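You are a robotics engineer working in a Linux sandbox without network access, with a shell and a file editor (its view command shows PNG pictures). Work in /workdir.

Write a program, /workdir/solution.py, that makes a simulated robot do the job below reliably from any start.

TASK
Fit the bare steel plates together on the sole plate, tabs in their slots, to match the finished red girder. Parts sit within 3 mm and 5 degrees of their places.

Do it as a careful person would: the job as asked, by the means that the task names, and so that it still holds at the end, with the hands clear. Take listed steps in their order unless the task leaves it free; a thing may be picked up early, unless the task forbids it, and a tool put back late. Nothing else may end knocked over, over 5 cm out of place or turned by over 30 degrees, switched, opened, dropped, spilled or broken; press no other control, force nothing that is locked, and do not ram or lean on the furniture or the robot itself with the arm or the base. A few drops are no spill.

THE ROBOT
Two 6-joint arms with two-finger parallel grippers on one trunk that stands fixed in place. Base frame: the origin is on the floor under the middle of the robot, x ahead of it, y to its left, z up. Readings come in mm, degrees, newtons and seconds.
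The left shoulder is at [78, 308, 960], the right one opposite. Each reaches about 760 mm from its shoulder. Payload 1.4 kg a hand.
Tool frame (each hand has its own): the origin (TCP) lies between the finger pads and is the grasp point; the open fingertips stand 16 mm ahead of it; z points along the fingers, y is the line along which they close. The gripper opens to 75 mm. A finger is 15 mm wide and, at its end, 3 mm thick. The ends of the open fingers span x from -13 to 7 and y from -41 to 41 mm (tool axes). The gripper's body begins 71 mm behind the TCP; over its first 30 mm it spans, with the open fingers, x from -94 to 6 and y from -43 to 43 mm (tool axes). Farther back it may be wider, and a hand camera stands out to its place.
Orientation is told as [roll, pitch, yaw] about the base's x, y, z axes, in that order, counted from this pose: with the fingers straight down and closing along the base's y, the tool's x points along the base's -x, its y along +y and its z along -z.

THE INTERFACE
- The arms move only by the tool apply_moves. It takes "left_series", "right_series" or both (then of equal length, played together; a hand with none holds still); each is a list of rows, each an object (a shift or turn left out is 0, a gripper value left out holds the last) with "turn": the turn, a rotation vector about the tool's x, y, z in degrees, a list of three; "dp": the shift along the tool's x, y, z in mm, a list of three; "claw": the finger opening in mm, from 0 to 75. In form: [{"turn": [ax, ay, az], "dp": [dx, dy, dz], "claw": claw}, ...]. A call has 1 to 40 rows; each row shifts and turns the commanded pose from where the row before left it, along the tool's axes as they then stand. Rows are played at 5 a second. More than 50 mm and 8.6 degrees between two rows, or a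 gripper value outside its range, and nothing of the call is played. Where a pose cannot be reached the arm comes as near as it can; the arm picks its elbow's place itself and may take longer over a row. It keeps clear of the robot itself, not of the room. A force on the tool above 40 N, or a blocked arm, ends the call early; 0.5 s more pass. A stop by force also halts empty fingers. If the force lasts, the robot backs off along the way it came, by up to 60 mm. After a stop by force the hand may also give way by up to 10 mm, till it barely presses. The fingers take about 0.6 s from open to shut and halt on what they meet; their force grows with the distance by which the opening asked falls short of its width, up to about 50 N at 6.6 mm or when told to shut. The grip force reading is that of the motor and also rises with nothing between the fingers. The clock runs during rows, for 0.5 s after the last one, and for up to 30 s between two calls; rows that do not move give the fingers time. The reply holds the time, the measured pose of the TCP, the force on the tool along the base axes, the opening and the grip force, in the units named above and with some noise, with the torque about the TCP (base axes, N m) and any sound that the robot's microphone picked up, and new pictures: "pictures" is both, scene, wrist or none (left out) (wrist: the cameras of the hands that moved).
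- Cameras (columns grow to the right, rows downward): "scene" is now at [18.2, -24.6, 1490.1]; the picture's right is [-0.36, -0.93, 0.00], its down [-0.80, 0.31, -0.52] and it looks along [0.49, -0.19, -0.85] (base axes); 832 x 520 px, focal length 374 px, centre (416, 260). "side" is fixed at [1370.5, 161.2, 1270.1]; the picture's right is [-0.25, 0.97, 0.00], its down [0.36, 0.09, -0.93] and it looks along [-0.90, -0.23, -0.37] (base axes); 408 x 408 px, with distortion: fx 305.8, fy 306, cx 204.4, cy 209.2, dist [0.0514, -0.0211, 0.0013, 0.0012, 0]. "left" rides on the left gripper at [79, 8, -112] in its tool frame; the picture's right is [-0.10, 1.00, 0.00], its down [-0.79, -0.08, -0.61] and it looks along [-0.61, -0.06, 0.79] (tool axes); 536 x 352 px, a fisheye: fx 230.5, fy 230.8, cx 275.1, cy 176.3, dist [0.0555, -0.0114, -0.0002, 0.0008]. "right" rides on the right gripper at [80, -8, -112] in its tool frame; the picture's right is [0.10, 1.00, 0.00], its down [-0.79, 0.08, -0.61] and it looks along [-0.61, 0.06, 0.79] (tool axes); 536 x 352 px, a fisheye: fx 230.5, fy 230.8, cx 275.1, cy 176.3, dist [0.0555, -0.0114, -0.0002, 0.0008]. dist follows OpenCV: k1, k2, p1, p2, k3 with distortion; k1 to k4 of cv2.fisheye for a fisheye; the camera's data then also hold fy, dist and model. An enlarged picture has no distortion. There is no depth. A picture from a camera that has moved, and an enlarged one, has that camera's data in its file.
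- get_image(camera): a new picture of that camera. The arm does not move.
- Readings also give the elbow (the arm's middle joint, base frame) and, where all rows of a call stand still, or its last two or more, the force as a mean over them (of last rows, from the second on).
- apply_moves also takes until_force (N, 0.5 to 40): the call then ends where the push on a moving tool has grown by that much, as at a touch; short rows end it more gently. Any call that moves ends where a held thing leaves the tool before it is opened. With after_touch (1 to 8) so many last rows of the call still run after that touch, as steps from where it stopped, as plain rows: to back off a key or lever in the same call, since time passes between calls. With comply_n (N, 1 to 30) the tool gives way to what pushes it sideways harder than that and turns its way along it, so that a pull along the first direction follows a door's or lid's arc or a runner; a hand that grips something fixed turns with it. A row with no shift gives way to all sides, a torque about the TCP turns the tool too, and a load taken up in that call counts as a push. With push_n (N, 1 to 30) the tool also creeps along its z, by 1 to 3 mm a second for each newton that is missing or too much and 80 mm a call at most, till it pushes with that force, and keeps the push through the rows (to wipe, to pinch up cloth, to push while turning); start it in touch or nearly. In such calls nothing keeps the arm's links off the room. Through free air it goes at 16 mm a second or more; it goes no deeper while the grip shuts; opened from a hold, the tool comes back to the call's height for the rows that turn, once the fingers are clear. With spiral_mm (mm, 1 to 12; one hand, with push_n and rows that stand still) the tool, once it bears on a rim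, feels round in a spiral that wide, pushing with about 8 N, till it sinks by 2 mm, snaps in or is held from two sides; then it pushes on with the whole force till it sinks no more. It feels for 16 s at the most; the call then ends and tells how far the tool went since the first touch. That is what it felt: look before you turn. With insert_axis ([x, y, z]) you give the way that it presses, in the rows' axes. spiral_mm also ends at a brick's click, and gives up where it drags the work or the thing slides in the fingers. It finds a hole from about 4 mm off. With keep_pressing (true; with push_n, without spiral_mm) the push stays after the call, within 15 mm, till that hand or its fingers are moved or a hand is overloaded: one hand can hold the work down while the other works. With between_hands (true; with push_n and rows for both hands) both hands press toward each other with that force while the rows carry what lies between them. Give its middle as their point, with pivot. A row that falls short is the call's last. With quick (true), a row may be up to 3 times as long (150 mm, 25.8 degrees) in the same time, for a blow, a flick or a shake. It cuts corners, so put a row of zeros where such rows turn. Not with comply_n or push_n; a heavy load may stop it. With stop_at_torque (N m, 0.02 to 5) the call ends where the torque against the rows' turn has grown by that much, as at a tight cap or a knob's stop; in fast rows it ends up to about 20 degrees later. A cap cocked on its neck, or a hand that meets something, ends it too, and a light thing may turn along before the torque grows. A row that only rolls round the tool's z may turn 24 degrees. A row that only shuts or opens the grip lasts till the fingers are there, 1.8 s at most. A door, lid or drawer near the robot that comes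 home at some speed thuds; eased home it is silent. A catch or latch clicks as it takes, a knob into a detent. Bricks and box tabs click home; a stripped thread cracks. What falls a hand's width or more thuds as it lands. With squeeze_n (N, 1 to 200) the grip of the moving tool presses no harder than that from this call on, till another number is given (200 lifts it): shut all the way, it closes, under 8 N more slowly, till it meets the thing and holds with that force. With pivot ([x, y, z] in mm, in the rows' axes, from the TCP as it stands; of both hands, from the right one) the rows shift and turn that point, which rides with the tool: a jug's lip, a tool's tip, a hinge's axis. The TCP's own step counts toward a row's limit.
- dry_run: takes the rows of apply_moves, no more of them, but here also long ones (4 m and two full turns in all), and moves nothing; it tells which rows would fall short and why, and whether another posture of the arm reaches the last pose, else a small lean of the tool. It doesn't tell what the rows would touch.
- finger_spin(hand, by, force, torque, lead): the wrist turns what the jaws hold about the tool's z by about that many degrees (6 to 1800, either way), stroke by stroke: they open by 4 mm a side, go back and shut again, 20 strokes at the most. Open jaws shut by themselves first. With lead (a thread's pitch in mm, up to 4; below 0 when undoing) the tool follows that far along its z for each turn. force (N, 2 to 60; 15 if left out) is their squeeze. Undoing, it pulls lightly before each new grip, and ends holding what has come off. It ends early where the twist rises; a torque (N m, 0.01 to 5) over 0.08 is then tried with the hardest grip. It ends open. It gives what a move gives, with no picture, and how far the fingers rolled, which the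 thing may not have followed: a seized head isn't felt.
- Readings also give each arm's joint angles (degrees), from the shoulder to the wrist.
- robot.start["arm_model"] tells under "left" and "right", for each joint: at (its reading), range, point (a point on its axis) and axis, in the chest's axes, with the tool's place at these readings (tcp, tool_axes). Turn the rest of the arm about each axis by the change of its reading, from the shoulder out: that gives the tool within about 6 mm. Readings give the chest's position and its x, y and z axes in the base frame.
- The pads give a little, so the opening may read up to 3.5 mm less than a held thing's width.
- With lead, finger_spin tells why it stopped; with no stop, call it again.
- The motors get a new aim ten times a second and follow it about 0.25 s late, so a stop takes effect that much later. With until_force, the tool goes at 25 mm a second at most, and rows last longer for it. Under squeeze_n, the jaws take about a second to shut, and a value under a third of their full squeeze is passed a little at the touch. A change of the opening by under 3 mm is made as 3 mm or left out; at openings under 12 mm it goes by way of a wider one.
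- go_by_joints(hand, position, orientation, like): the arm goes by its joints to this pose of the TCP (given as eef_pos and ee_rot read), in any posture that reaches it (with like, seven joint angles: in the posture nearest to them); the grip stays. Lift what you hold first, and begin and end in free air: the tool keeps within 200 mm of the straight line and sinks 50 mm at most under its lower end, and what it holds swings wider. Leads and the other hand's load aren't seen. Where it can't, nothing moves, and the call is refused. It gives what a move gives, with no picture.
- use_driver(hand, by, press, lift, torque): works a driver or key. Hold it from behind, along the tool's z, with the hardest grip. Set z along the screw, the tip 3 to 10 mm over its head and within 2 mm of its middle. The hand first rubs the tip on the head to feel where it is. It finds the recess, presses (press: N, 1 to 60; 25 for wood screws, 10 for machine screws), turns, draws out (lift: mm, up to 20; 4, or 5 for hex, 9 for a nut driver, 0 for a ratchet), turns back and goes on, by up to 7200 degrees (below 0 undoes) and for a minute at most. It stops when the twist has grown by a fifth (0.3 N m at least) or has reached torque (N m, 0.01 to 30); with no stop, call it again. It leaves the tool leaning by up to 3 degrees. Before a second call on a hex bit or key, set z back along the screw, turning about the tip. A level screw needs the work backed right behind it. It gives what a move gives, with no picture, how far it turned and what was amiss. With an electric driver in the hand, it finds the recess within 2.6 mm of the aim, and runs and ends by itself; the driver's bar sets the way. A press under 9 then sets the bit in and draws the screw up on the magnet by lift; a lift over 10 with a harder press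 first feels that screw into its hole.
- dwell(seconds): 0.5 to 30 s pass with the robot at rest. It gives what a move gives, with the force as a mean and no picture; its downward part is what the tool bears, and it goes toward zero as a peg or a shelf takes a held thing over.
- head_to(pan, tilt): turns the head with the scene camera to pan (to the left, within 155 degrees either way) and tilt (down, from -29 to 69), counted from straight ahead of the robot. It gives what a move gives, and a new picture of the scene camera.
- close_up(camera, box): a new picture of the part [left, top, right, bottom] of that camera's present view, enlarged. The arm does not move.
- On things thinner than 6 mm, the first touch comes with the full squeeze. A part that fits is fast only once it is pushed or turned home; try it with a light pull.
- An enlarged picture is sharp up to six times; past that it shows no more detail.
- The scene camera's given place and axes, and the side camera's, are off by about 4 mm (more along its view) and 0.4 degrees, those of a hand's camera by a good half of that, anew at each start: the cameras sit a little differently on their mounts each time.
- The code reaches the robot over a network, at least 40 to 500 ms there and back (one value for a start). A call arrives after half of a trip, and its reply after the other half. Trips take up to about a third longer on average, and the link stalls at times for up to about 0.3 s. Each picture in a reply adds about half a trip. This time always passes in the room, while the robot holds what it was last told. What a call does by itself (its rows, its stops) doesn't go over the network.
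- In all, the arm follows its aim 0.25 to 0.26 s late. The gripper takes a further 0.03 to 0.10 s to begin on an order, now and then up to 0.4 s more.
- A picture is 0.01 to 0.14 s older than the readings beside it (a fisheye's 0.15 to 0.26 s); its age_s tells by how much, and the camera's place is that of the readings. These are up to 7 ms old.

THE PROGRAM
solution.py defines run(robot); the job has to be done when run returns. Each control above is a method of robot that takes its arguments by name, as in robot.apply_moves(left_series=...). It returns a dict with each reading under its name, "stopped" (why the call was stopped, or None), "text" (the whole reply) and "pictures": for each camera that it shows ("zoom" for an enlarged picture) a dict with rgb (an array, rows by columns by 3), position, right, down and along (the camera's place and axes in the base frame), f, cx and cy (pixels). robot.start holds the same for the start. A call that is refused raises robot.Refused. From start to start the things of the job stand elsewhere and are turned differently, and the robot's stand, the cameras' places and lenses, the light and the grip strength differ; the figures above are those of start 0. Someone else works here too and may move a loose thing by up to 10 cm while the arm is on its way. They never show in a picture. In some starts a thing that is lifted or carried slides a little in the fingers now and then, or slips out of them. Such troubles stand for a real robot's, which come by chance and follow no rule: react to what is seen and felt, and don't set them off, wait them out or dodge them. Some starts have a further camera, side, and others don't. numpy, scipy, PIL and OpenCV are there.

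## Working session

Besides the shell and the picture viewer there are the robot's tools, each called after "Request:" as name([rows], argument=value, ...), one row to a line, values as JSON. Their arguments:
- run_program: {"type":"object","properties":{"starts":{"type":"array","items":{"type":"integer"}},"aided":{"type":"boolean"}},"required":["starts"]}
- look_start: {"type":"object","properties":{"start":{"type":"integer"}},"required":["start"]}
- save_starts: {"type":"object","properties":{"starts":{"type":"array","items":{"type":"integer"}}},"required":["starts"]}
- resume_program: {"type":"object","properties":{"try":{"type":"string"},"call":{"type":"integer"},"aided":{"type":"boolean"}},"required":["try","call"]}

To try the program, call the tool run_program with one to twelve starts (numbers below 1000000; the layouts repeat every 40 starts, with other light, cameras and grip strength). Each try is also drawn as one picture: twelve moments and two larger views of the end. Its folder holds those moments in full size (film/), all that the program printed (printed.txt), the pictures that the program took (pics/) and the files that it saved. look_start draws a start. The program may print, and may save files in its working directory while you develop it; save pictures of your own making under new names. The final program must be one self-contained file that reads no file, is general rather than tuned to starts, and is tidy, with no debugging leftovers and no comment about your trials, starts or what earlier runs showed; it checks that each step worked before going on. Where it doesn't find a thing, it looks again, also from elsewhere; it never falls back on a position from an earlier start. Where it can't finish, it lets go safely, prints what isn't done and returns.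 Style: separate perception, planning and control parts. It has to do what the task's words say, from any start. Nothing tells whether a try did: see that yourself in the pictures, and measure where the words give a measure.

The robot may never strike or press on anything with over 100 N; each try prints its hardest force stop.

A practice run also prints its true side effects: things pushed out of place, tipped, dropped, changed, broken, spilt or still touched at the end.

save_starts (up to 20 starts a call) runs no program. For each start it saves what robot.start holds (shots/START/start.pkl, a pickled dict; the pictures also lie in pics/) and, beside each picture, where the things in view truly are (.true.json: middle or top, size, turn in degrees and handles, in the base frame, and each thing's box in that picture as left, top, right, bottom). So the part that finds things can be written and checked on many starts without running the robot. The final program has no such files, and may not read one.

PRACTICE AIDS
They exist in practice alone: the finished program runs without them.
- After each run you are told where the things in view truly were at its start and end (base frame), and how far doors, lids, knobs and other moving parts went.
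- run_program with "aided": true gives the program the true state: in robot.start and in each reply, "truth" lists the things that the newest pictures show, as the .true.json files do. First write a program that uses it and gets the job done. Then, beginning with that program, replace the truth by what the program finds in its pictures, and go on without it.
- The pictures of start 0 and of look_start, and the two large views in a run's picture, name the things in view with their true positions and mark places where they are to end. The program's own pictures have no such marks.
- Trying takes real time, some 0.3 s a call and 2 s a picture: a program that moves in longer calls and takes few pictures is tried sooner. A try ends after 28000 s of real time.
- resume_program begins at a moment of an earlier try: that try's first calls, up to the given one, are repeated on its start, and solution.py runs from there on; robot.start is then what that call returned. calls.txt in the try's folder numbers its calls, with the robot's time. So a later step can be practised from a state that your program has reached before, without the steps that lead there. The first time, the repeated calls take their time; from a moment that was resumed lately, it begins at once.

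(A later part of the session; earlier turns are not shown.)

```bash
cd /workdir; cat src/20_vision.py src/30_survey.py src/35_hand_eye.py
```

```text
# ---------------------------------------------------------------------------
# Perception: fitting model edges to pictures
# ---------------------------------------------------------------------------

DIRECTIONS = 12
GOOD_SUPPORT = 0.38


def edge_maps(image, spread):
    """For each of DIRECTIONS edge normals, how clear an edge lies near each pixel (0 to 1)."""
    dx, dy = cv2.Scharr(image, -1, 1, 0, scale=1 / 32), cv2.Scharr(image, -1, 0, 1, scale=1 / 32)
    xx, xy, yy = (dx * dx).mean(2), (dx * dy).mean(2), (dy * dy).mean(2)
    strength = np.sqrt(xx + yy)
    ridge = np.maximum(strength - 0.8 * cv2.blur(strength, (7, 7)), 0)
    clarity = ridge ** 2 / (ridge ** 2 + 3.0)
    norm = np.hypot(xx - yy, 2 * xy) + 1e-6
    cos2, sin2 = (xx - yy) / norm, 2 * xy / norm
    disc = cv2.getStructuringElement(cv2.MORPH_ELLIPSE, (2 * spread + 1, 2 * spread + 1))
    maps = []
    for angle in np.arange(DIRECTIONS) * 2 * np.pi / DIRECTIONS:
        agreement = np.clip((cos2 * float(np.cos(angle)) + sin2 * float(np.sin(angle)) - 0.75) / 0.2, 0, 1)
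        maps.append(cv2.blur(cv2.dilate(clarity * agreement, disc), (3, 3)))
    return np.array(maps)


def direction_bins(normals):
    return np.round(np.arctan2(normals[..., 1], normals[..., 0]) * DIRECTIONS / np.pi).astype(int) % DIRECTIONS


def camera_pose(picture):
    axes = np.array([picture["right"], picture["down"], picture["along"]], float).T
    return pose(picture["position"], Rotation.from_matrix(axes).as_rotvec(degrees=True))


class View:
    """A picture together with the frame of the camera that took it."""

    def __init__(self, picture, camera):
        self.camera = camera
        self.image = cv2.GaussianBlur(np.asarray(picture["rgb"], np.float32), (0, 0), 0.7)
        self.size = np.array(self.image.shape[1::-1])
        self.focal = np.array([picture["f"], picture.get("fy", picture["f"])], float)
        self.centre = np.array([picture["cx"], picture["cy"]]) - 0.5
        self.fisheye = np.array(picture["dist"]) if picture.get("model") == "fisheye" else None
        self.usable = np.zeros(self.image.shape[:2], np.uint8)
        self.usable[3:-3, 3:-3] = 1
        if self.fisheye is not None:
            rows, columns = np.indices(self.usable.shape)
            self.usable[np.hypot(columns - self.centre[0], rows - self.centre[1]) > 0.47 * self.size[0]] = 0

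    def pixels(self, points):
        """Projects points that are given in the camera's frame."""
        if self.fisheye is None:
            return points[..., :2] / np.maximum(points[..., 2:], 1e-3) * self.focal + self.centre
        radius = np.maximum(np.hypot(points[..., 0], points[..., 1]), 1e-9)
        angle = np.arctan2(radius, points[..., 2])
        bent = angle * np.polyval([*self.fisheye[::-1], 1], np.minimum(angle, 1.6) ** 2)
        return points[..., :2] * (bent / radius)[..., None] * self.focal + self.centre

    def project(self, points):
        return self.pixels(apply(inverse(self.camera.world), points))

    def shows(self, pixels):
        cells = np.clip(np.round(pixels), 0, self.size - 1).astype(int)
        return self.usable[cells[..., 1], cells[..., 0]] > 0

    def box_around(self, points):
        """The part of the picture that shows these points, or None if it shows too little of them."""
        pixels = np.clip(self.project(points), 0, self.size)
        return np.r_[pixels.min(0), pixels.max(0)].astype(int).tolist() if np.ptp(pixels, axis=0).min() > 16 else None

    def hull_mask(self, pixels):
        hull = cv2.convexHull(np.clip(np.round(pixels), -1e4, 1e4).astype(np.int32))
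        return cv2.fillConvexPoly(np.zeros_like(self.usable), hull, 1)

    def mask_out(self, points):
        """Leaves out the part of the picture that the hull of these points covers."""
        self.usable[self.hull_mask(self.project(points)) > 0] = 0

    def colours(self, pixels):
        pixels = pixels.astype(np.float32)
        return cv2.remap(self.image, pixels[..., 0], pixels[..., 1], cv2.INTER_CUBIC, borderMode=cv2.BORDER_REPLICATE)


class Contour:
    """The edge points of one body that a view should show, and the picture's edges near them."""

    def __init__(self, view, body, blockers, spacing=4.0):
        self.view, self.body = view, body
        shape = body.shape
        relative = inverse(view.camera.world) @ body.world
        facing = np.einsum("nfk,nk->nf", shape.normals, inverse(relative)[:3, 3] - shape.points) > 0
        index = np.flatnonzero(facing.any(1))
        pixels = view.pixels(apply(relative, shape.points[index]))
        along = view.pixels(apply(relative, shape.points[index] + shape.tangents[index])) - pixels
        stride = 2 ** np.clip(np.round(np.log2(spacing / (np.linalg.norm(along, axis=1) + 1e-6))), 0, 8)
        keep = view.shows(pixels) & (shape.order[index] % stride == 0) & (stride <= 8 * spacing)
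        index, pixels, along = index[keep], pixels[keep], unit(along[keep])
        normals = np.c_[-along[:, 1], along[:, 0]]
        beyond = view.pixels(apply(relative, shape.points[index, None] + shape.spans[index])) - pixels[:, None]
        sliver = (facing[index] & (np.abs(np.einsum("nfk,nk->nf", beyond, normals)) < 2.0)).any(1)
        keep = ~(sliver & facing[index].all(1))
        points = apply(body.world, shape.points[index])
        for blocker in blockers:
            for prism in blocker.shape.prisms:
                into = inverse(blocker.world @ prism.frame)
                keep[keep] = ~prism.hides(apply(into, view.camera.world[:3, 3]), apply(into, points[keep]))
        self.points, self.normals = shape.points[index[keep]], normals[keep]
        self.trust = np.where(sliver[keep], 0.4, 1.0)
        self.levels = self.merits = None

    def pixels(self):
        return self.view.project(apply(self.body.world, self.points))

    def find_edges(self, reach):
        """Notes the clearest edges of the picture within reach pixels across each point."""
        steps = np.arange(-reach - 1.5, reach + 1.75, 0.5)
        pixels = self.pixels()
        line = pixels[:, None] + steps[:, None] * self.normals[:, None]
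        aside = self.normals[:, None, ::-1] * (1.3, -1.3)
        profile = sum(self.view.colours(line + side * aside) for side in (-1, 0, 1)) / 3
        slope = np.sqrt(((profile[:, 3:] - profile[:, :-3]) ** 2).mean(2)) / 1.5
        before, here, after = slope[:, :-2], slope[:, 1:-1], slope[:, 2:]
        peaks = np.where((here > before) & (here >= after) & (here > 1.8), here, 0)
        shift = (steps[1:-4] + 0.75) + 0.25 * (after - before) / np.maximum(2 * here - before - after, 1e-3)
        best = np.argsort(-peaks, axis=1)[:, :4]
        strength = np.take_along_axis(peaks, best, 1)
        self.levels = (pixels * self.normals).sum(1)[:, None] + np.take_along_axis(shift * (peaks > 0), best, 1)
        self.merits = strength ** 2 / (strength ** 2 + 12.0)

    def match(self, tolerance):
        """Each point's distance to its likeliest edge in pixels, and how well the two agree (0 to 1)."""
        gaps = self.levels - (self.pixels() * self.normals).sum(1)[:, None]
        agreement = self.merits / (1 + (gaps / tolerance) ** 2) ** 2
        best = agreement.argmax(1)[:, None]
        return np.take_along_axis(gaps, best, 1)[:, 0], np.take_along_axis(agreement, best, 1)[:, 0]

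    def jacobian(self, nodes):
        """How each point moves across its edge as each of the nodes shifts and turns."""
        points = apply(self.body.world, self.points)
        nudged = self.view.project(points[:, None] + 0.01 * np.eye(3)) - self.view.project(points)[:, None]
        slope = np.einsum("nak,nk->na", nudged, self.normals) / 0.01
        columns = []
        for node in nodes:
            sign = int(self.body.rides_on(node)) - int(self.view.camera.rides_on(node))
            local = sign * slope @ node.world[:3, :3]
            columns += [local, np.radians(np.cross(apply(inverse(node.world), points), local))]
        return np.hstack(columns)


def contours_of(views, bodies, blockers, spacing=4.0):
    found = [Contour(view, body, blockers, spacing) for view in views for body in bodies]
    return [contour for contour in found if len(contour.points)]


def search(view, bodies, blockers, node, moves, spread=2):
    """Tries the moves (poses) on a frame, and makes the one that lays the bodies' edges best on the picture's."""
    contours = contours_of([view], bodies, blockers, spacing=6)
    if not contours:
        return
    points = np.vstack([apply(inverse(node.world) @ contour.body.world, contour.points) for contour in contours])
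    bins = direction_bins(np.vstack([contour.normals for contour in contours]))
    stride = len(points) // 400 + 1
    points, bins = points[::stride].astype(np.float32), bins[::stride]
    into = inverse(view.camera.world) @ node.world @ (np.linalg.inv(moves) if view.camera.rides_on(node) else moves)
    maps = edge_maps(view.image, spread)
    maps[:, view.usable == 0] = maps.mean()
    scores = []
    for batch in np.array_split(into.astype(np.float32), len(into) // 500 + 1):
        pixels = view.pixels(points @ np.swapaxes(batch[:, :3, :3], 1, 2) + batch[:, None, :3, 3])
        cells = np.clip(np.round(pixels), 0, view.size - 1).astype(int)
        scores.append(maps[bins, cells[..., 1], cells[..., 0]].mean(1))
    node.local = node.local @ moves[np.argmax(np.concatenate(scores))]


class Fit:
    """Moves frames until the bodies' edges lie on those of the pictures.

    doubts maps each frame that may move to the standard deviations of its six
    coordinates; they count from expected, or else from where the frame is now.
    """

    def __init__(self, views, bodies, blockers, doubts, reaches=(8, 4, 2), expected=None):
        self.nodes = list(doubts)
        self.expected = [(expected or {}).get(node, node.local) for node in self.nodes]
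        self.stiffness = np.array([doubts[node] for node in self.nodes], float).ravel() ** -2
        self.information = np.diag(self.stiffness)
        for stage, reach in enumerate(reaches):
            if stage in (0, len(reaches) - 1):
                self.contours = contours_of(views, bodies, blockers)
            for contour in self.contours:
                contour.find_edges(reach + 1)
            if self.nodes and self.contours:
                jacobian = np.vstack([contour.jacobian(self.nodes) for contour in self.contours])
                for share in (0.9, 0.8, 0.7, 0.6, 0.5):
                    self.improve(jacobian, reach * share)

    def improve(self, jacobian, tolerance):
        gaps, weights = np.hstack([contour.match(tolerance) for contour in self.contours])
        weights = weights * np.hstack([contour.trust for contour in self.contours]) / tolerance ** 2
        strain = np.hstack([offset(node.local, start) for node, start in zip(self.nodes, self.expected)])
        self.information = jacobian.T @ (jacobian * weights[:, None]) + np.diag(self.stiffness)
        step = np.linalg.solve(self.information, jacobian.T @ (weights * gaps) + self.stiffness * strain)
        for node, move in zip(self.nodes, step.reshape(-1, 6)):
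            node.local = node.local @ pose(move[:3], move[3:])

    def chosen(self, body, view):
        return [contour for contour in self.contours if body in (None, contour.body) and view in (None, contour.view)]

    def count(self, body=None, view=None):
        return sum(float(contour.trust.sum()) for contour in self.chosen(body, view))

    def support(self, body=None, view=None):
        """The share of the edge points, of one body or in one view if named, that lie on an edge."""
        hits = sum(float((contour.match(1.6)[1] * contour.trust).sum()) for contour in self.chosen(body, view))
        return hits / (self.count(body, view) + 3.0)


# ---------------------------------------------------------------------------
# Perception: the head camera's survey of the bench
# ---------------------------------------------------------------------------

USUAL_BENCH_HEIGHT = 740.0
HEAD_POSES = [(0, 56), (-18, 52), (18, 52), (0, 66), (0, 44)]
SLIDING = (10, 10, 0.001, 0.001, 0.001, 3)


class Trouble(Exception):
    """A step did not work out."""


class Overview:
    """A picture of the whole bench, with a mask of the things on it that are not yet accounted for."""

    def __init__(self, view, height):
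        self.view, self.height = view, height
        red, green, blue = np.log(cv2.GaussianBlur(view.image, (0, 0), 0.7) + 5).transpose(2, 0, 1)
        tint = green - red - np.percentile((green - red) * (green > blue), 92)
        labels = ndimage.label(ndimage.binary_opening((tint > -0.09) & (green > blue - 0.05), iterations=2))[0]
        top = np.argwhere(labels == np.argmax(np.bincount(labels.ravel(), minlength=2)[1:]) + 1)
        self.inside = cv2.erode(view.hull_mask(top[:, ::-1]), np.ones((7, 7))) > 0
        self.bench = self.inside & (tint > -0.09)
        self.red = tint < -0.6
        self.things = ndimage.binary_fill_holes(self.inside & ~self.bench)
        self.edges = edge_maps(view.image, 1)

    def cells(self, points):
        cells = np.clip(np.round(self.view.project(points)), 0, self.view.size - 1).astype(int)
        return cells[..., 1], cells[..., 0]

    def spots(self, mask, height=0.0):
        """The points of a grid on the bench over which, at this height, the picture shows the mask."""
        grid = lattice((550, 900, 0), 5) + (650, 0, self.height)
        return grid[mask[self.cells(grid + UP * height)]]

    def outline(self):
        return level_hull(self.spots(self.inside))

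    def account_for(self, body):
        for prism in body.shape.prisms:
            corners = list(itertools.product(*zip(prism.low - 2, prism.high + 2)))
            self.things &= self.view.hull_mask(self.view.project(apply(body.world @ prism.frame, corners))) == 0

    def find(self, shape, rest, mask, turn_range=180):
        """The likeliest pose, and its score, of a shape that stands on the bench like rest, anywhere in the mask."""
        upper = np.flatnonzero((shape.normals @ rest[2, :3] > 0.7).any(1))
        corners = level_hull(apply(rest, shape.points[upper]))
        upper = upper[::len(upper) // 250 + 1]
        points, tangents = apply(rest, shape.points[upper]), shape.tangents[upper] @ rest[:3, :3].T
        rim = evenly_along(np.vstack([corners, corners[:1]]), 41)
        rim, outward = (rim[1:] + rim[:-1]) / 2, unit(np.cross(np.diff(rim, axis=0), UP))
        spots = self.spots(mask, rim[:, 2].mean())
        best, best_score = None, 0.0
        for yaw in range(0, turn_range, 3):
            turn = level_pose(0, 0, 0, yaw)
            inner = apply(turn, rim - 6 * outward)
            here = spots[mask[self.cells(spots[:, None] + inner[::5])].mean(1) > 0.8, None]
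            if len(here):
                edge = here + apply(turn, points)
                along = self.view.project(edge + apply(turn, tangents)) - self.view.project(edge)
                scores = (self.edges[(direction_bins(along[..., ::-1] * (-1, 1)), *self.cells(edge))].mean(1)
                          + 0.5 * self.bench[self.cells(here + apply(turn, rim + 10 * outward))].mean(1)
                          - (~mask[self.cells(here + inner)]).mean(1) - 0.5 * (~mask[self.cells(edge)]).mean(1))
                if scores.max() > best_score:
                    best, best_score = pose(here[scores.argmax(), 0]) @ turn @ rest, scores.max()
        return best, best_score


class Surveyor:
    """Finds the things on the bench with the head camera."""

    def __init__(self, robot):
        self.robot = robot
        self.camera = Node(parent=Node())

    def overview(self, head_pose, height):
        picture = self.robot.head_to(pan=head_pose[0], tilt=head_pose[1])["pictures"]["scene"]
        self.camera.parent.local = camera_pose(picture)
        return Overview(View(picture, self.camera), height)

    def close_view(self, overview, body, headroom):
        """An enlarged picture of the body and of the room over it."""
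        box = overview.view.box_around(body.corners(22, headroom))
        if box is None:
            raise Trouble(f"the {body.shape.name} is not in sight")
        return View(self.robot.close_up(camera="scene", box=box)["pictures"]["zoom"], self.camera)

    def survey(self):
        """Finds everything, looking again from other head poses if need be."""
        for head_pose in HEAD_POSES:
            try:
                return self.scene_in(self.overview(head_pose, USUAL_BENCH_HEIGHT))
            except Trouble as trouble:
                print(f"Looking again: {trouble}.")
        raise Trouble("the things for the job were not all found")

    def scene_in(self, overview):
        bench = Node(local=pose(UP * overview.height))
        found, views = {}, {}
        for shape in (SAMPLE, SOLE, PLATE_RACK, CLEAT_RACK, FLANGE, WEB_RACK):
            rest = pose(UP * (BEARER.high[2] if shape is FLANGE else 0))
            place, _ = overview.find(shape, rest, overview.red if shape is SAMPLE else overview.things)
            if place is None:
                raise Trouble(f"the {shape.name} is not in sight")
            found[shape] = body = Node(shape, inverse(bench.local) @ place, bench)
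            overview.account_for(body)
            views[shape] = view = self.close_view(overview, body, 50)
            search(view, [body], [body], body, poses(lattice((8, 8, 0, 0, 0, 4), 1)))
            Fit([view], [body], [body], {body: SLIDING}, (5, 3, 2))
        bodies = list(found.values())
        doubts = {body: SLIDING for body in bodies}
        doubts |= {bench: (1e-3, 1e-3, 10, 1e-4, 1e-4, 1e-4), self.camera: (4, 4, 6, 0.4, 0.4, 0.4)}
        Fit(views.values(), bodies, bodies, doubts, (4, 3, 2))

        plates = [plate for shape in STOCK for plate in self.stock_of(found[shape], views[shape])]
        fit = Fit(views.values(), bodies + plates, bodies + plates, {}, (2,))
        DBG(*['%.2f'%fit.support(b) for b in bodies+plates])
        for body in bodies + plates:
            if fit.support(body) < GOOD_SUPPORT:
                raise Trouble(f"the {body.shape.name} is not clearly seen")

        flange, view = found[FLANGE], views[FLANGE]
        bearer = Node(BEARER, raised(flange.local, -BEARER.high[2]), bench)
        view.mask_out(flange.corners(1.5))
        for _ in range(2):
            search(view, [bearer], [bearer], bearer, poses(lattice((24, 24, 0, 0, 0, 10), 1)))
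        Fit([view], [bearer], [bearer, *bodies], {bearer: SLIDING}, (4, 3, 2))
        for body in (*bodies, bearer):
            body.hang_on(None)
        flange.hang_on(bearer)
        overview.height = bench.local[2, 3]
        fixtures = [found[shape] for shape in (*STOCK, SAMPLE)] + [bearer]
        return Scene(overview.outline(), found[SOLE], fixtures, plates + [flange])

    @staticmethod
    def stock_of(rack, view):
        """Tells which plate stands in each of the rack's slots, and which way round."""
        def trial(shape, place):
            plate = Node(shape, place, rack)
            search(view, [plate], [rack, plate], plate, poses(lattice((10, 1, 0, 0, 0, 0), 1)))
            fit = Fit([view], [plate], [rack, plate], {plate: (3, 1, 0.01, 2, 0.01, 1)}, (3, 2))
            return fit.support(), plate

        slots, shapes = STOCK[rack.shape]
        trials = [{shape: max((trial(shape, slot @ level_pose(0, 0, 0, yaw)) for yaw in (0, 180)[:1 + (shape is GUSSET)]),
                              key=lambda result: result[0]) for shape in set(shapes)} for slot in slots]
        DBG(*['/'.join('%.2f'%t[s][0] for s in sorted(t,key=lambda s:s.name)) for t in trials])
        rows, columns = linear_sum_assignment([[-results[shape][0] for shape in shapes] for results in trials])
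        return [trials[row][shapes[column]][1] for row, column in zip(rows, columns)]

    def update(self, scene, plates):
        """Finds the sole plate and these plates anew, and gives those that are not found."""
        missing = [scene.sole, *plates]
        for head_pose in HEAD_POSES[:3]:
            overview = self.overview(head_pose, scene.bench_height)
            Fit([overview.view], scene.fixtures, scene.bodies(), {self.camera: (0.5, 0.5, 0.5, 0.2, 0.2, 0.2)}, (3, 2))
            for body in scene.bodies(*missing):
                overview.account_for(body)
            views = {}
            for body in list(missing):
                support = body.parent or body
                if support not in views:
                    views[support] = self.close_view(overview, support, 100 if support is scene.sole else 50)
                if self.confirm(views[support], body, scene):
                    missing.remove(body)
                    overview.account_for(body)
            missing = [body for body in missing if not self.recover(overview, body, scene)]
            if not missing:
                break
        return missing

    @staticmethod
    def confirm(view, body, scene):
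        """Fits a body near where it is thought to be, and leaves it as it was if it is not there."""
        before, group = body.local, scene.landmarks(body)
        search(view, group, scene.bodies(), body, poses(lattice((10, 10, 0, 0, 0, 6), 1)))
        doubt = SLIDING if body is scene.sole else (3, 3, 0.5, 2, 1, 3)
        fit = Fit([view], group, scene.bodies(), {body: doubt}, (5, 3, 2))
        DBG('   confirm',body.shape.name,offset(before,body.local),'%.2f'%fit.support())
        if fit.support() < 0.48:
            body.local = before
        return body.local is not before

    def recover(self, overview, body, scene):
        """Looks all over the bench for a body that is not where it was."""
        before = body.parent, body.local
        place, _ = overview.find(body.shape, np.eye(4), overview.things, 360 if body.shape is GUSSET else 180)
        if place is not None:
            body.parent, body.local = None, min(equivalents(body.shape, place), key=lambda p: travel(body.world, p))
            if self.confirm(self.close_view(overview, body, 100 if body is scene.sole else 0), body, scene):
                for part in scene.landmarks(body):
                    overview.account_for(part)
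                return True
        body.parent, body.local = before
        return False


# ---------------------------------------------------------------------------
# Perception: the hand cameras
# ---------------------------------------------------------------------------

FINGER_BOX = [185, 70, 365, 250]
LOAD_BOX = [195, 20, 355, 180]


def calibrate_mount(view, opening):
    """Shifts a hand camera on its mount until the fingertips are where it sees them."""
    fingers = [Node(fingertips(opening), parent=view.camera.parent)]
    given = view.camera.local
    search(view, fingers, [], view.camera, poses(lattice((6, 7, 7, 0, 0, 0), 1)), spread=3)
    fit = Fit([view], fingers, [], {view.camera: (3, 3, 3, 0.05, 0.05, 0.2)}, (8, 5, 3, 2), {view.camera: given})
    return fit.support()


def mask_fingers(view, opening):
    tool, half = view.camera.parent.world, opening / 2
    for side in (1, -1):
        for corners in ([(7, -1, 16), (7, 4.5, 16), (-26, -1, 0), (7, 9.5, -12)],
                        [(-26, -1, 0), (7, 9.5, -12), (-94, -2, -50), (7, 30, -46), (7, 30, -70), (7, -2, -70)]):
            view.mask_out(apply(tool, (np.array(corners) + (0, half, 0)) * (1, side, 1)))
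    view.mask_out(apply(tool, [(6, y, z) for y in (-50, 50) for z in (-62, -140)]))


def mask_other_hand(view, tool, opening):
    spheres = hand_spheres(opening)
    for part in (spheres[spheres[:, 0] < 10], spheres[spheres[:, 0] > 10]):
        box = part[:, None, :3] + (part[:, None, 3:] + 1) * np.vstack([np.eye(3), -np.eye(3)])
        view.mask_out(apply(tool, box.reshape(-1, 3)))


def locate_hand(view, landmarks, bodies, swing, shift=0):
    """Moves the hand's frame to where its camera sees the landmarks from, searching by so many degrees and millimetres."""
    hand, mount = view.camera.parent, view.camera.local
    still = [body for body in bodies if not body.rides_on(hand)]
    if shift:
        spans, steps = (shift, shift, shift, swing, swing, swing), (8, 8, 8, 1.5, 1.5, 3)
        search(view, still, bodies, hand, mount @ poses(lattice(spans, steps)) @ inverse(mount), spread=4)
    if swing:
        turns = poses(lattice((0, 0, 0, swing, swing, swing), (1, 1, 1, 0.7, 0.7, 1.4)))
        search(view, still, bodies, hand, mount @ turns @ inverse(mount))
    return Fit([view], landmarks, bodies, {hand: (8, 8, 8, 3, 3, 3)}, (6, 4, 3, 2))


def locate_load(views, plate, bodies):
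    """Finds how a plate sits in the fingers, searching for it if it has slid; gives the views' mean support."""
    def fit(doubt):
        result = Fit(views, [plate], bodies, {plate: doubt}, (5, 3, 2))
        return [result.support(view=view) for view in views if result.count(view=view) > 25]

    def slides(span, step):
        pads = pose((0, 0, 8))
        return inverse(plate.local) @ pads @ poses(lattice((span, 0, span, 0, span, 0), step)) @ inverse(pads) @ plate.local

    before = plate.local
    trials = [(fit((2, 1, 2, 1, 2, 1)), plate.local)]
    for view in views[::-1]:
        if min(max(trials, key=lambda trial: sum(trial[0]))[0], default=0) < 0.5:
            plate.local = before
            search(view, [plate], bodies, plate, slides(21, 1.5), spread=3)
            search(view, [plate], bodies, plate, slides(3, 0.5))
            trials.append((fit((2, 1, 2, 1, 2, 1)), plate.local))
    supports, plate.local = max(trials, key=lambda trial: sum(trial[0]) + 0.08 * (trial is trials[0]))
    DBG('   inhand',offset(before,plate.local),[np.round(t[0],2).tolist() for t in trials])
    return np.mean(supports) if supports else 0.0
```

```bash
cd /workdir; cat src/40_kin.py src/55_site.py dev/dbg.py dev/lib.py dev/ed.py dev/mk.sh
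```

```text
# ---------------------------------------------------------------------------
# Planning: kinematics
# ---------------------------------------------------------------------------

MOVING_JOINTS = [0, 1, 3, 4, 5, 6]


class Kinematics:
    """One arm: a base turn, three parallel joints, a wrist swing and a roll."""

    def __init__(self, start, side):
        model = start["arm_model"][side]
        chest = np.eye(4)
        chest[:3, :3], chest[:3, 3] = np.array(start["chest axes"]).T, start["chest position"]
        self.at = np.array(model["at"], float)[MOVING_JOINTS]
        self.limits = np.array(model["range"], float)[MOVING_JOINTS]
        self.points = apply(chest, np.array(model["point"])[MOVING_JOINTS])
        self.axes = unit(np.array(model["axis"])[MOVING_JOINTS] @ chest[:3, :3].T)
        turn = Rotation.from_matrix(np.array(model["tool_axes"]).T).as_rotvec(degrees=True)
        self.tool = chest @ pose(model["tcp"], turn)
        wrist = self.points[5] + self.axes[5] * ((self.points[4] - self.points[5]) @ self.axes[5])
        self.wrist = apply(inverse(self.tool), wrist)
        self.base = np.r_[self.points[0, :2], self.points[1, 2]]
        self.shoulder = np.linalg.norm(self.points[1] - self.base)
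        self.upper, self.fore, self.link = np.linalg.norm(np.diff([*self.points[1:4], wrist], axis=0), axis=1)
        swing_axis = np.cross(wrist - self.points[3], self.axes[1])
        self.signs = np.sign([self.axes[0, 2], 1, 1, 1, self.axes[4] @ swing_axis, self.axes[5] @ self.tool[:3, 2]])
        self.zero = self.at - self.signs * self.angles(self.tool)[0]
        self.limits[2, 0] = self.zero[2] + 8

    def angles(self, tools):
        """Geometric joint angles with the elbow up, and the reach that is left in millimetres."""
        ahead = tools[..., :3, 2]
        wrist = tools[..., :3, 3] + tools[..., :3, :3] @ self.wrist - self.base
        radial = unit(wrist * (1, 1, 0))
        normal = np.cross(UP, radial)
        swing = (ahead * normal).sum(-1)
        link = unit(ahead - swing[..., None] * normal)
        target = wrist - self.link * link
        out, up = (target * radial).sum(-1) - self.shoulder, target[..., 2]
        span = np.hypot(out, up)
        bend = np.arccos(np.clip((span ** 2 - self.upper ** 2 - self.fore ** 2) / (2 * self.upper * self.fore), -1, 1))
        lean = np.arctan2(out, up) - np.arctan2(self.fore * np.sin(bend), self.upper + self.fore * np.cos(bend))
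        pitch = np.pi - np.arctan2((link * radial).sum(-1), -link[..., 2]) - lean - bend
        back = np.cross(normal, link)
        roll = np.arctan2(-(back * tools[..., :3, 1]).sum(-1), (back * tools[..., :3, 0]).sum(-1))
        angles = [np.arctan2(radial[..., 1], radial[..., 0]), lean, bend, pitch, np.arcsin(np.clip(swing, -1, 1)), roll]
        return np.degrees(np.stack(angles, -1)), self.upper + self.fore - span

    def joints(self, tools):
        return self.zero + self.signs * self.angles(tools)[0]

    def slack(self, tools, offsets=0.0):
        """Roughly how many millimetres the tool could still move before the arm is straight or at a limit."""
        angles, spare = self.angles(tools)
        joints = self.zero + self.signs * angles - offsets
        room = np.minimum(joints - self.limits[:, 0], self.limits[:, 1] - joints)
        return np.minimum((room * (3, 3, 1.5, 2.5, 2, 2)).min(-1), spare)

    def forward(self, joints):
        """The tool's pose, and its twist in tool axes for a degree of each joint."""
        moved, lines = np.eye(4), []
        for point, axis, angle in zip(self.points, self.axes, joints - self.at):
            lines.append((apply(moved, point), moved[:3, :3] @ axis))
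            moved = moved @ pose(point, axis * angle) @ pose(-point)
        tool = moved @ self.tool
        columns = [np.r_[np.radians(np.cross(axis, tool[:3, 3] - point)) @ tool[:3, :3], axis @ tool[:3, :3]]
                   for point, axis in lines]
        return tool, np.array(columns).T


class Calibration:
    """A Kalman filter for where the tool truly is at given joint readings.

    Its state is an offset for each joint, a shift of the arm's base and a twist of the tool.
    """

    SPREAD = np.array([1.5, 1.5, 1.5, 2.5, 2.5, 2.5, 8, 8, 6, 1.5, 1.5, 1.5, 0.4, 0.4, 0.4])
    NOISE = np.diag([0.1, 0.1, 0.1, 0.02, 0.02, 0.02]) ** 2

    def __init__(self, kinematics):
        self.kinematics = kinematics
        self.state, self.covariance = np.zeros(len(self.SPREAD)), np.diag(self.SPREAD ** 2)
        self.last_joints = np.zeros(6)

    def ideal(self, tools):
        return pose(-self.state[6:9]) @ tools @ inverse(pose(self.state[9:12], self.state[12:]))

    def joints(self, tools):
        return self.kinematics.joints(self.ideal(tools)) - self.state[:6]

    def slack(self, tools):
        return self.kinematics.slack(self.ideal(tools), self.state[:6])

    def tool(self, joints):
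        ideal = self.kinematics.forward(joints + self.state[:6])[0]
        return pose(self.state[6:9]) @ ideal @ pose(self.state[9:12], self.state[12:])

    def learn(self, joints, seen):
        travel = min(np.linalg.norm(joints - self.last_joints) / 60, 1)
        self.covariance += np.diag((self.SPREAD * (0.06 + 0.15 * travel)) ** 2)
        tool, jacobian = self.kinematics.forward(joints + self.state[:6])
        design = np.hstack([jacobian, np.vstack([tool[:3, :3].T, np.zeros((3, 3))]), np.eye(6)])
        gain = self.covariance @ design.T @ np.linalg.inv(design @ self.covariance @ design.T + self.NOISE)
        for _ in range(2):
            self.state += gain @ offset(self.tool(joints), seen)
        self.covariance -= gain @ design @ self.covariance
        self.last_joints = joints


# ---------------------------------------------------------------------------
# Planning: sliding the sole plate to where the arms reach all its places
# ---------------------------------------------------------------------------

BENCH_FRICTION = 0.4
STROKE_COST = 5.0
STROKE_LENGTHS = np.cumsum(np.linspace(4, 15, 22))
SOLE_FOOTPRINT = np.vstack([evenly_along(np.c_[rectangle(0, 0, 260, 110) * 2, np.zeros(8)][:5], 149), np.zeros(3)])


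def sole_grasps():
    """Pinches of the sole plate between one of its slots and its rim, by their point."""
    for i, j in itertools.product((-1, 1), repeat=2):
        for point, yaw, width in (((123.75 * i, 28 * j, 0), 90, 12.5), ((85 * i, 29.25 * j, 0), 0, 51.5)):
            yield point, [Grasp(level_pose(*point, yaw + turn) @ fingertips_at((tilt / 6 - 2, 0, 1 + tilt / 9), 0, tilt),
                                width, width + 4, ((tilt - 20) / 18) ** 2) for turn in (0, 180) for tilt in (15, 28, 36, 42)]


def slide(point, headings, relief):
    """How the sole plate moves, in its own axes, when it is pulled at a point by a hand that bears relief newtons.

    Gives its shift and its turn for a millimetre of the point's way, and the force that this takes.
    """
    weight = NEWTONS[SOLE] - relief
    centre = -np.array(point) * relief / weight
    lever, radius = point - centre, 78 - 3.5 * relief
    turn = np.cross(lever, headings) / (radius ** 2 + lever @ lever)
    shift = headings - np.cross(turn, lever)
    force = BENCH_FRICTION * weight * shift / np.linalg.norm(shift + radius * turn, axis=-1, keepdims=True)
    return shift - np.cross(turn, centre), np.degrees(turn), force + UP * relief


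@functools.cache
def stroke_table(point, relief):
    """The sole plate's poses along straight pulls of the point in all directions, from where it lies."""
    headings = poses(np.outer(np.arange(0, 360, 12.0), (0, 0, 0, 0, 0, 1)))[:, :3, 0]
    table = [np.tile(np.eye(4), (len(headings), 1, 1))]
    for step in np.diff(STROKE_LENGTHS, prepend=0):
        shift, turn, _ = slide(point, np.einsum("nk,nkj->nj", headings, table[-1][:, :3, :3]), relief)
        table.append(table[-1] @ poses(step * np.hstack([shift, turn])))
    return np.stack(table[1:], 1)


def end_distances(sites, others):
    """How far the two ends of the sole plate have to go from each of the sites to each of the others."""
    def ends(places):
        return [(places[:, :2, 3] + reach * places[:, :2, 0]) @ (1, 1j) for reach in (-125, 125)]

    (a, b), (c, d) = [end[:, None] for end in ends(sites)], ends(others)
    return np.minimum(abs(a - c) + abs(b - d), abs(a - d) + abs(b - c))


class Stroke:
    """One pull of the sole plate: the arm, its grasp and relief, the plate's path, and the stroke before."""

    def __init__(self, side, grasp, point, relief, path, previous):
        self.side, self.grasp, self.point, self.relief, self.path = side, grasp, point, relief, path
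        self.first = previous.first if previous else self
        self.cost = STROKE_COST + grasp.cost + STROKE_LENGTHS[len(path) - 1] / 100 + (previous.cost if previous else 0)


class SitePlanner:
    """Rates poses of the sole plate by how well the girder can be built there, and finds strokes to a good one."""

    def __init__(self, planner):
        self.scene, self.calibrations = planner.scene, planner.calibrations
        self.origin = self.scene.sole.local
        self.floor_plan = FloorPlan(self.scene.outline, self.scene.bodies(self.scene.sole))
        grid = lattice((220, 150, 0, 0, 0, 90), (10, 15, 1, 1, 1, 7.5)) + (480, *self.scene.sole.local[1:3, 3], 0, 0, 0)
        sites = np.concatenate([batch[self.is_free(batch)] for batch in np.array_split(poses(grid), 20)])
        trial_sites = sites[::len(sites) // 90 + 1]
        trial_sites = np.concatenate([trial_sites, trial_sites @ HALF_TURN])
        picks = {plate: planner.pick_costs(plate) for plate in self.scene.plates}
        self.options = [self.options_for(index, picks, trial_sites) for index in range(len(PLACES))]
        costs = self.costs(sites)
        best = np.argsort(costs)[:400:2]
        self.targets, self.target_costs = sites[best], costs[best]

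    def is_free(self, sites):
        return self.floor_plan.room(sites, SOLE_FOOTPRINT) > 3

    def options_for(self, index, picks, trial_sites):
        """For each arm, the tool poses that serve a place best at some site, and their cost for each plate."""
        shape, place = PLACES[index]
        built = [Node(SOLE)] + [Node(*earlier) for earlier in PLACES[:index]]
        grasps, variants = grasps_of(shape), equivalents(shape, place)
        tools = np.array([variant @ grasp.tool for variant in variants for grasp in grasps])
        crowding = np.hstack([crowding_costs(grasps, variant, built, BEARER.high[2] + GAUGE) for variant in variants])
        regrasp = REGRASP_COST + np.array([grasp.cost for grasp in grasps])
        options = []
        for arm, calibration in enumerate(self.calibrations.values()):
            fixed = crowding + [np.tile(np.minimum(pick[arm], pick.min() + regrasp), len(variants)) - pick.min()
                                for plate, pick in picks.items() if plate.shape is shape]
            kept = np.flatnonzero(fixed.min(0) < IMPOSSIBLE / 2)
            totals = fixed[:, None, kept] + [reach_costs(calibration, site @ tools[kept], PLUMB_LIFT[shape])
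                                             for site in trial_sites]
            kept = kept[np.unique(totals.argmin(-1)[totals.min(-1) < totals.min() + IMPOSSIBLE + 200])]
            options.append((calibration, tools[kept], fixed[:, kept]))
        return options

    def one_way_costs(self, sites):
        tables = {}
        for (shape, _), options in zip(PLACES, self.options):
            by_arm = [(fixed[:, None] + reach_costs(calibration, sites[:, None] @ tools, PLUMB_LIFT[shape])).min(-1)
                      for calibration, tools, fixed in options]
            tables.setdefault(shape, []).append(np.min(by_arm, axis=0))
        return sum(np.min([sum(row[i] for row, i in zip(table, order))
                           for order in itertools.permutations(range(len(table)))], axis=0) for table in tables.values())

    def costs(self, sites):
        """How hard it is to build at each site, plus a little for its distance from where the sole plate lay."""
        return end_distances(sites, self.origin[None])[:, 0] / 50 + np.hstack([
            np.minimum(self.one_way_costs(batch), self.one_way_costs(batch @ HALF_TURN))
            for batch in np.array_split(sites, len(sites) // 300 + 1)])

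    def prospects(self, sites):
        """For each site, the cost of a good site nearby and of the way there."""
        return (self.target_costs + end_distances(sites, self.targets) / 5).min(1)

    def hand_is_clear(self, sites, grasp):
        spheres = hand_spheres(grasp.opening)
        spheres[spheres[:, 2] < -15, 3] += 5
        bodies = self.scene.bodies(self.scene.sole)
        return clearance(sites @ grasp.tool, spheres, bodies, self.scene.bench_height - 2).min() > 2

    def strokes_from(self, site, previous=None):
        for point, grasps in sole_grasps():
            holds = [(side, grasp) for grasp in sorted(grasps, key=lambda grasp: grasp.cost) for side in self.calibrations
                     if self.calibrations[side].slack(site @ grasp.tool) > 8 and self.hand_is_clear(site, grasp)]
            for relief in (8, 0) if holds else ():
                paths = site @ stroke_table(point, relief)
                wanted = np.logical_and.accumulate(self.is_free(paths), 1)
                for side, grasp in holds:
                    reached = np.logical_and.accumulate(self.calibrations[side].slack(paths @ grasp.tool) > 8, 1)
                    for heading, step in np.argwhere(wanted & reached):
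                        yield Stroke(side, grasp, point, relief, paths[heading, :step + 1], previous)
                    wanted &= ~reached

    def promising(self, strokes, grain, count):
        """The strokes with the best prospects, no two of which end within about grain of each other."""
        ends = np.array([stroke.path[-1] for stroke in strokes])
        ratings = np.hstack([self.prospects(batch) for batch in np.array_split(ends, len(ends) // 1000 + 1)])
        order = np.argsort(ratings + [stroke.cost for stroke in strokes])
        cells = np.round(np.c_[ends[order, :2, 3], 125 * ends[order, :2, 0]] / grain)
        chosen = (strokes[i] for i in order[np.sort(np.unique(cells, axis=0, return_index=True)[1])][:10 * count])
        return list(itertools.islice((s for s in chosen if self.hand_is_clear(s.path[::-4], s.grasp)), count))

    def next_stroke(self):
        """The first stroke of the best plan, or None if the sole plate is best left where it is."""
        site = self.scene.sole.local
        best, best_cost = None, self.costs(site[None])[0]
        DBG('now',best_cost,'target',self.target_costs[0],twist(self.targets[0]))
        beam = [None]
        for depth in range(1, 6):
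            if best_cost < self.target_costs[0] + (STROKE_COST + 1) * depth:
                break
            strokes = [after for before in beam for after in self.strokes_from(before.path[-1] if before else site, before)]
            if not strokes:
                break
            finalists = self.promising(strokes, 5, 100)
            for stroke, cost in zip(finalists, self.costs(np.array([site] + [s.path[-1] for s in finalists]))[1:]):
                if stroke.cost + cost < best_cost:
                    best, best_cost = stroke.first, stroke.cost + cost
            DBG('depth',depth,best_cost)
            beam = self.promising(strokes, 25, 12)
        return best

    def better_way_round(self):
        """The sole plate's pose, with its two like ends named so that building is easiest."""
        sites = np.array(equivalents(SOLE, self.scene.sole.local))
        return sites[self.one_way_costs(sites).argmin()]




import pickle,time,traceback,resource
np.set_printoptions(precision=1,suppress=True,linewidth=200)
def desc(T): return np.r_[T[:3,3],Rotation.from_matrix((T@FINGERS_DOWN)[:3,:3]).as_euler('xyz',degrees=True)]
LOG={};OUT=open('out.txt','w');CALL=[0]
_print=print
def DBG(*a): _print(*a,file=OUT,flush=True)
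def print(*a): _print(*a);DBG('!!!',*a)
_take=Arm.take_reply
def take(s,reply):
    _take(s,reply);h=s.side
    LOG[CALL[0]]=dict(tag='move',hand=h,cmd=s.command.copy(),aim=s.aim.copy(),give=s.give.copy(),trim=s.trim.copy(),heading=s.heading.copy(),state=s.calibration.state.copy(),reply={k:v for k,v in reply.items() if k not in('pictures','text')})
    A=s.kinematics.forward(s.aim)[0]
    DBG(CALL[0],h[0],desc(s.hand.local),'err',wrapped(desc(s.read())-desc(A)),'F',reply[h+'_contact_force'],'w',s.opening,reply['stopped'] or '',*['!!! %s'%reply[k] for k in reply if 'reach' in k or 'sound' in k or 'heard' in k])
Arm.take_reply=take
_vi=View.__init__
def vi(s,p,c):
    _vi(s,p,c);s.n=CALL[0];LOG[s.n]=dict(tag='pic',cam=c.local.copy(),hand=c.parent.local.copy())
View.__init__=vi
_fi=Fit.__init__
def fi(s,views,bodies,blockers,*a,**k):
    _fi(s,views,bodies,blockers,*a,**k)
    for v in views: LOG[v.n].update(world=v.camera.world.copy(),bodies=[(b.shape.name,b.world.copy()) for b in blockers])
Fit.__init__=fi
_lh=locate_hand
def locate_hand(view,*a,**k):
    h=view.camera.parent;h0=h.local;F=_lh(view,*a,**k)
    DBG(view.n,'  look jump',wrapped(desc(h.local)-desc(h0)),round(F.support(),2),int(F.count()));return F
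class Counted:
    def __init__(s,r): s.r=r;s.start=r.start;s.Refused=r.Refused
    def __getattr__(s,n):
        def f(**k):
            CALL[0]+=1;return getattr(s.r,n)(**k)
        return f
_run=run
def run(robot):
    t=time.time()
    try: _run(Counted(robot))
    except Exception: DBG('!!!',traceback.format_exc());raise
    finally:
        DBG('END real %.0f cpu %.0f MB %d'%(time.time()-t,time.process_time(),resource.getrusage(0).ru_maxrss//1024));pickle.dump(LOG,open('log.pkl','wb'))
import glob,pickle,json,time,sys
for _f in sorted(glob.glob('/workdir/src/[0-8]*.py')): exec(compile(open(_f).read(),_f,'exec'))
from u import load,hstack,vstack
np.set_printoptions(precision=2,suppress=True,linewidth=200)
def rundir(n): return sorted(glob.glob(f'/workdir/runs/{int(n):03d}_*'))[0]
def getlog(n): return pickle.load(open(rundir(n)+'/log.pkl','rb'))
def pic(e): return list(e['reply']['pictures'].values())[0]
def draw(view,contours,s=2,gamma=0.75):
    im=cv2.resize((255*(np.clip(view.image[:,:,::-1],0,255)/255)**gamma*(0.7+0.3*view.usable[...,None])).astype(np.uint8),None,fx=s,fy=s,interpolation=cv2.INTER_CUBIC)
    for c in contours:
        if c.view is not view: continue
        w=c.match(1.6)[1] if c.levels is not None else np.ones(len(c.points))
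        for p,a in zip(c.pixels(),w):
            x,y=np.round((p+.5)*s-.5).astype(int)
            if 0<=y<im.shape[0] and 0<=x<im.shape[1]: im[y:y+1+(s>1),x:x+1+(s>1)]=(0,255,0) if a>.4 else (0,0,255)
    return im
def save(im,n='a'): cv2.imwrite(f'/workdir/v/{n}.png',im)
def truth_nodes(T):
    S={'sole plate':SOLE,'slotted web':WEB,'stiffener':STIFFENER,'girder end plate':END_PLATE,'flange plate':FLANGE,'purlin cleat':CLEAT,'slotted gusset':GUSSET}
    N=[]
    for t in T:
        if t['name'] in S:
            x,y,_=t['centre']
            if t['name']=='slotted gusset': x=round(x/50)*50
            N.append(Node(S[t['name']],level_pose(x,y,t['foot_top_z'][0],t['yaw'])))
    w=[n for n in N if n.shape is WEB][0].local[:2,3]
    N+=[Node(WEB_RACK,level_pose(*w,740,-90)),Node(CLEAT_RACK,level_pose(*(w+(-150,0)),740)),Node(PLATE_RACK,level_pose(*(w+(-100,590)),740)),Node(BEARER,level_pose(*(w+(-215,310)),740,-90))]
    return N
def rd(r,h): return pose(r[h+'_eef_pos'],Rotation.from_euler('xyz',r[h+'_ee_rot'],degrees=True).as_rotvec(degrees=True))@FINGERS_DOWN
def shot(s): return pickle.load(open(f'/workdir/shots/{s}/start.pkl','rb'))
def sub(p,*pairs):
    p='/workdir/src/'+p;s=open(p).read()
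    for a,b in zip(pairs[::2],pairs[1::2]):
        assert a in s,(p,a);s=s.replace(a,b)
    open(p,'w').write(s)
def cut(p,a,b,new):
    p='/workdir/src/'+p;s=open(p).read();i=s.index(a);j=s.index(b,i) if b else len(s);open(p,'w').write(s[:i]+new+s[j:])
#!/bin/bash
cd /workdir
if [ "$1" = final ]; then cat src/[0-8]*.py | grep -v '^ *DBG(' > solution.py; else cat src/[0-8]*.py dev/dbg.py $1 > solution.py; fi
python3 -m py_compile solution.py && wc -l solution.py; rm -rf __pycache__
```

```bash
cd /workdir/runs; for s in 45 52 76; do echo "##### $s"; grep -n -E '=====|!!!|RESULT|END' 013_start$s/out.txt | cut -c1-200 | head -60; done; ls 013_start45
```

```text
##### 45
20:===== stroke right (-123.75, 28, 0) 8 [-123.8   33.4   17.9    0.   -36.   -90. ] [561.2  21.7 741.1   0.    0.   74.1]
68:!!! Trouble: the fingers do not get down around the sole plate.
87:===== stroke right (-123.75, 28, 0) 8 [-123.8   33.4   17.9    0.   -36.   -90. ] [561.2  21.8 741.1   0.    0.   74.1]
131:!!! Trouble: the fingers do not get down around the sole plate.
150:===== stroke right (-123.75, 28, 0) 8 [-123.8   33.4   17.9    0.   -36.   -90. ] [561.2  21.8 741.1  -0.    0.   74.1]
192:!!! Trouble: the fingers do not get down around the sole plate.
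211:===== stroke right (-123.75, 28, 0) 8 [-123.8   33.4   17.9    0.   -36.   -90. ] [561.2  21.8 741.1  -0.    0.   74.1]
257:!!! Trouble: the fingers do not get down around the sole plate.
276:===== stroke right (-123.75, 28, 0) 8 [-123.8   33.4   17.9    0.   -36.   -90. ] [561.2  21.8 741.1  -0.    0.   74.1]
314:!!! Trouble: the fingers do not get down around the sole plate.
315:!!! Stopping: a step failed too often.
316:!!! Not fitted: web, stiffener, stiffener, stiffener, flange plate, end plate, end plate, cleat, gusset, cleat, gusset.
317:END real 469 cpu 79 MB 286
##### 52
19:===== stroke right (-123.75, -28, 0) 0 [-123.8  -23.2   18.2    0.   -28.   -90. ] [ 518.1 -126.5  737.9   -0.     0.   102.5]
28:!!! Trouble: stopped in row 3 (right hand): the force on the tool passed its limit at 40 N (the readings are from after the stop); the commanded pose is now the measured one.
46:===== stroke right (-85, 29.25, 0) 8 [-81.4  29.2  18.1   0.  -15.  180. ] [ 523.1 -138.9  737.9   -0.     0.    96. ]
82:===== web right [-30.    6.   73.9   0.  -30.  -90. ] 53 sole
98:!!! Trouble: stopped in row 5 (right hand): the held thing left the tool; the commanded pose is now the measured one.
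112:===== web right [-30.1   6.3  76.3   0.1 -30.5 -90. ] 53 sole
114:!!! Trouble: the right hand has no hold of the plate.
137:!!! Trouble: the web is not to be found.
155:!!! Trouble: the web is not to be found.
173:!!! Trouble: the web is not to be found.
174:!!! Stopping: a step failed too often.
175:!!! Not fitted: web, stiffener, stiffener, stiffener, flange plate, end plate, end plate, cleat, gusset, cleat, gusset.
176:END real 351 cpu 65 MB 290
##### 76
18:===== web right [  7.5   0.   70.4   0.  -20.    0. ] 6.0 sole
50:RESULT web [-0.1  0.   0.2  0.  -0.1  0. ] ['0.67', '0.54']
51:===== stiffener left [-31.    0.   54.3   0.  -30.    0. ] 6.0 sole
90:RESULT stiffener [ 0.1  0.5 -0.1  0.1  0.2  0.2] ['0.42', '0.55']
91:===== stiffener right [-32.5   0.   55.4   0.  -20.    0. ] 6.0 sole
130:RESULT stiffener [-0.3 -0.7 -0.3 -0.6 -0.1 -0.2] ['0.64', '0.58']
131:===== stiffener left [-32.5   0.   55.4   0.  -20.    0. ] 6.0 sole
172:RESULT stiffener [ 0.3  0.4  0.   0.1 -0.3 -0.1] ['0.44', '0.62']
173:===== flange plate right [16.  0. 10.  0.  0.  0.] 58 sole
207:RESULT flange plate [ 0.   0.  -0.2 -0.3 -0.  -0.1] ['0.71', '0.68']
208:===== end plate right [-51.3   0.   80.3   0.  -40.    0. ] 6.0 sole
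238:RESULT end plate [ 0.1 -1.  -0.2 -0.5 -0.1  0.1] ['0.58', '0.58']
239:===== end plate left [-49.    0.   81.9   0.  -30.    0. ] 6.0 sole
272:RESULT end plate [-0.1  0.2  0.   0.2  0.1  0.1] ['0.57', '0.78']
273:===== cleat right [-16.5   0.   49.4   0.  -20.    0. ] 6.0 sole
306:RESULT cleat [-0.4  0.1  0.2  0.2  0.4  0.7] ['0.65', '0.47']
307:===== gusset right [ -5.3   0.   41.3   0.  -40.    0. ] 6.0 sole
349:RESULT gusset [-0.   0.4  0.1  0.3  0.1 -0.6] ['0.68', '0.68']
350:===== cleat right [-16.5   0.   49.4   0.  -20.    0. ] 6.0 sole
382:RESULT cleat [-0.2  0.1 -0.1  0.   0.2  0.2] ['0.68', '0.55']
383:===== gusset right [ -9.    0.   41.9   0.  -30.    0. ] 6.0 sole
397:!!! Trouble: stopped in row 8 (right hand): the held thing left the tool; the commanded pose is now the measured one.
401:===== gusset right [ -8.4   0.3  43.2   0.4 -30.5  -0.1] 6.0 sole
403:!!! Trouble: the right hand has no hold of the plate.
411:===== gusset right [ -9.    0.   41.9   0.  -30.    0. ] 6.0 sole
429:!!! Trouble: stopped in row 7 (right hand): the held thing left the tool; the commanded pose is now the measured one.
433:===== gusset right [-13.    0.2  47.6  -0.  -35.3  -0.4] 6.0 sole
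435:!!! Trouble: the right hand has no hold of the plate.
448:!!! Trouble: no hand can bring the gusset to its place.
449:!!! Stopping: a step failed too often.
450:!!! Not fitted: gusset.
451:END real 851 cpu 116 MB 276
calls.txt
film
film.png
log.pkl
out.txt
pics
printed.txt
solution.py
```

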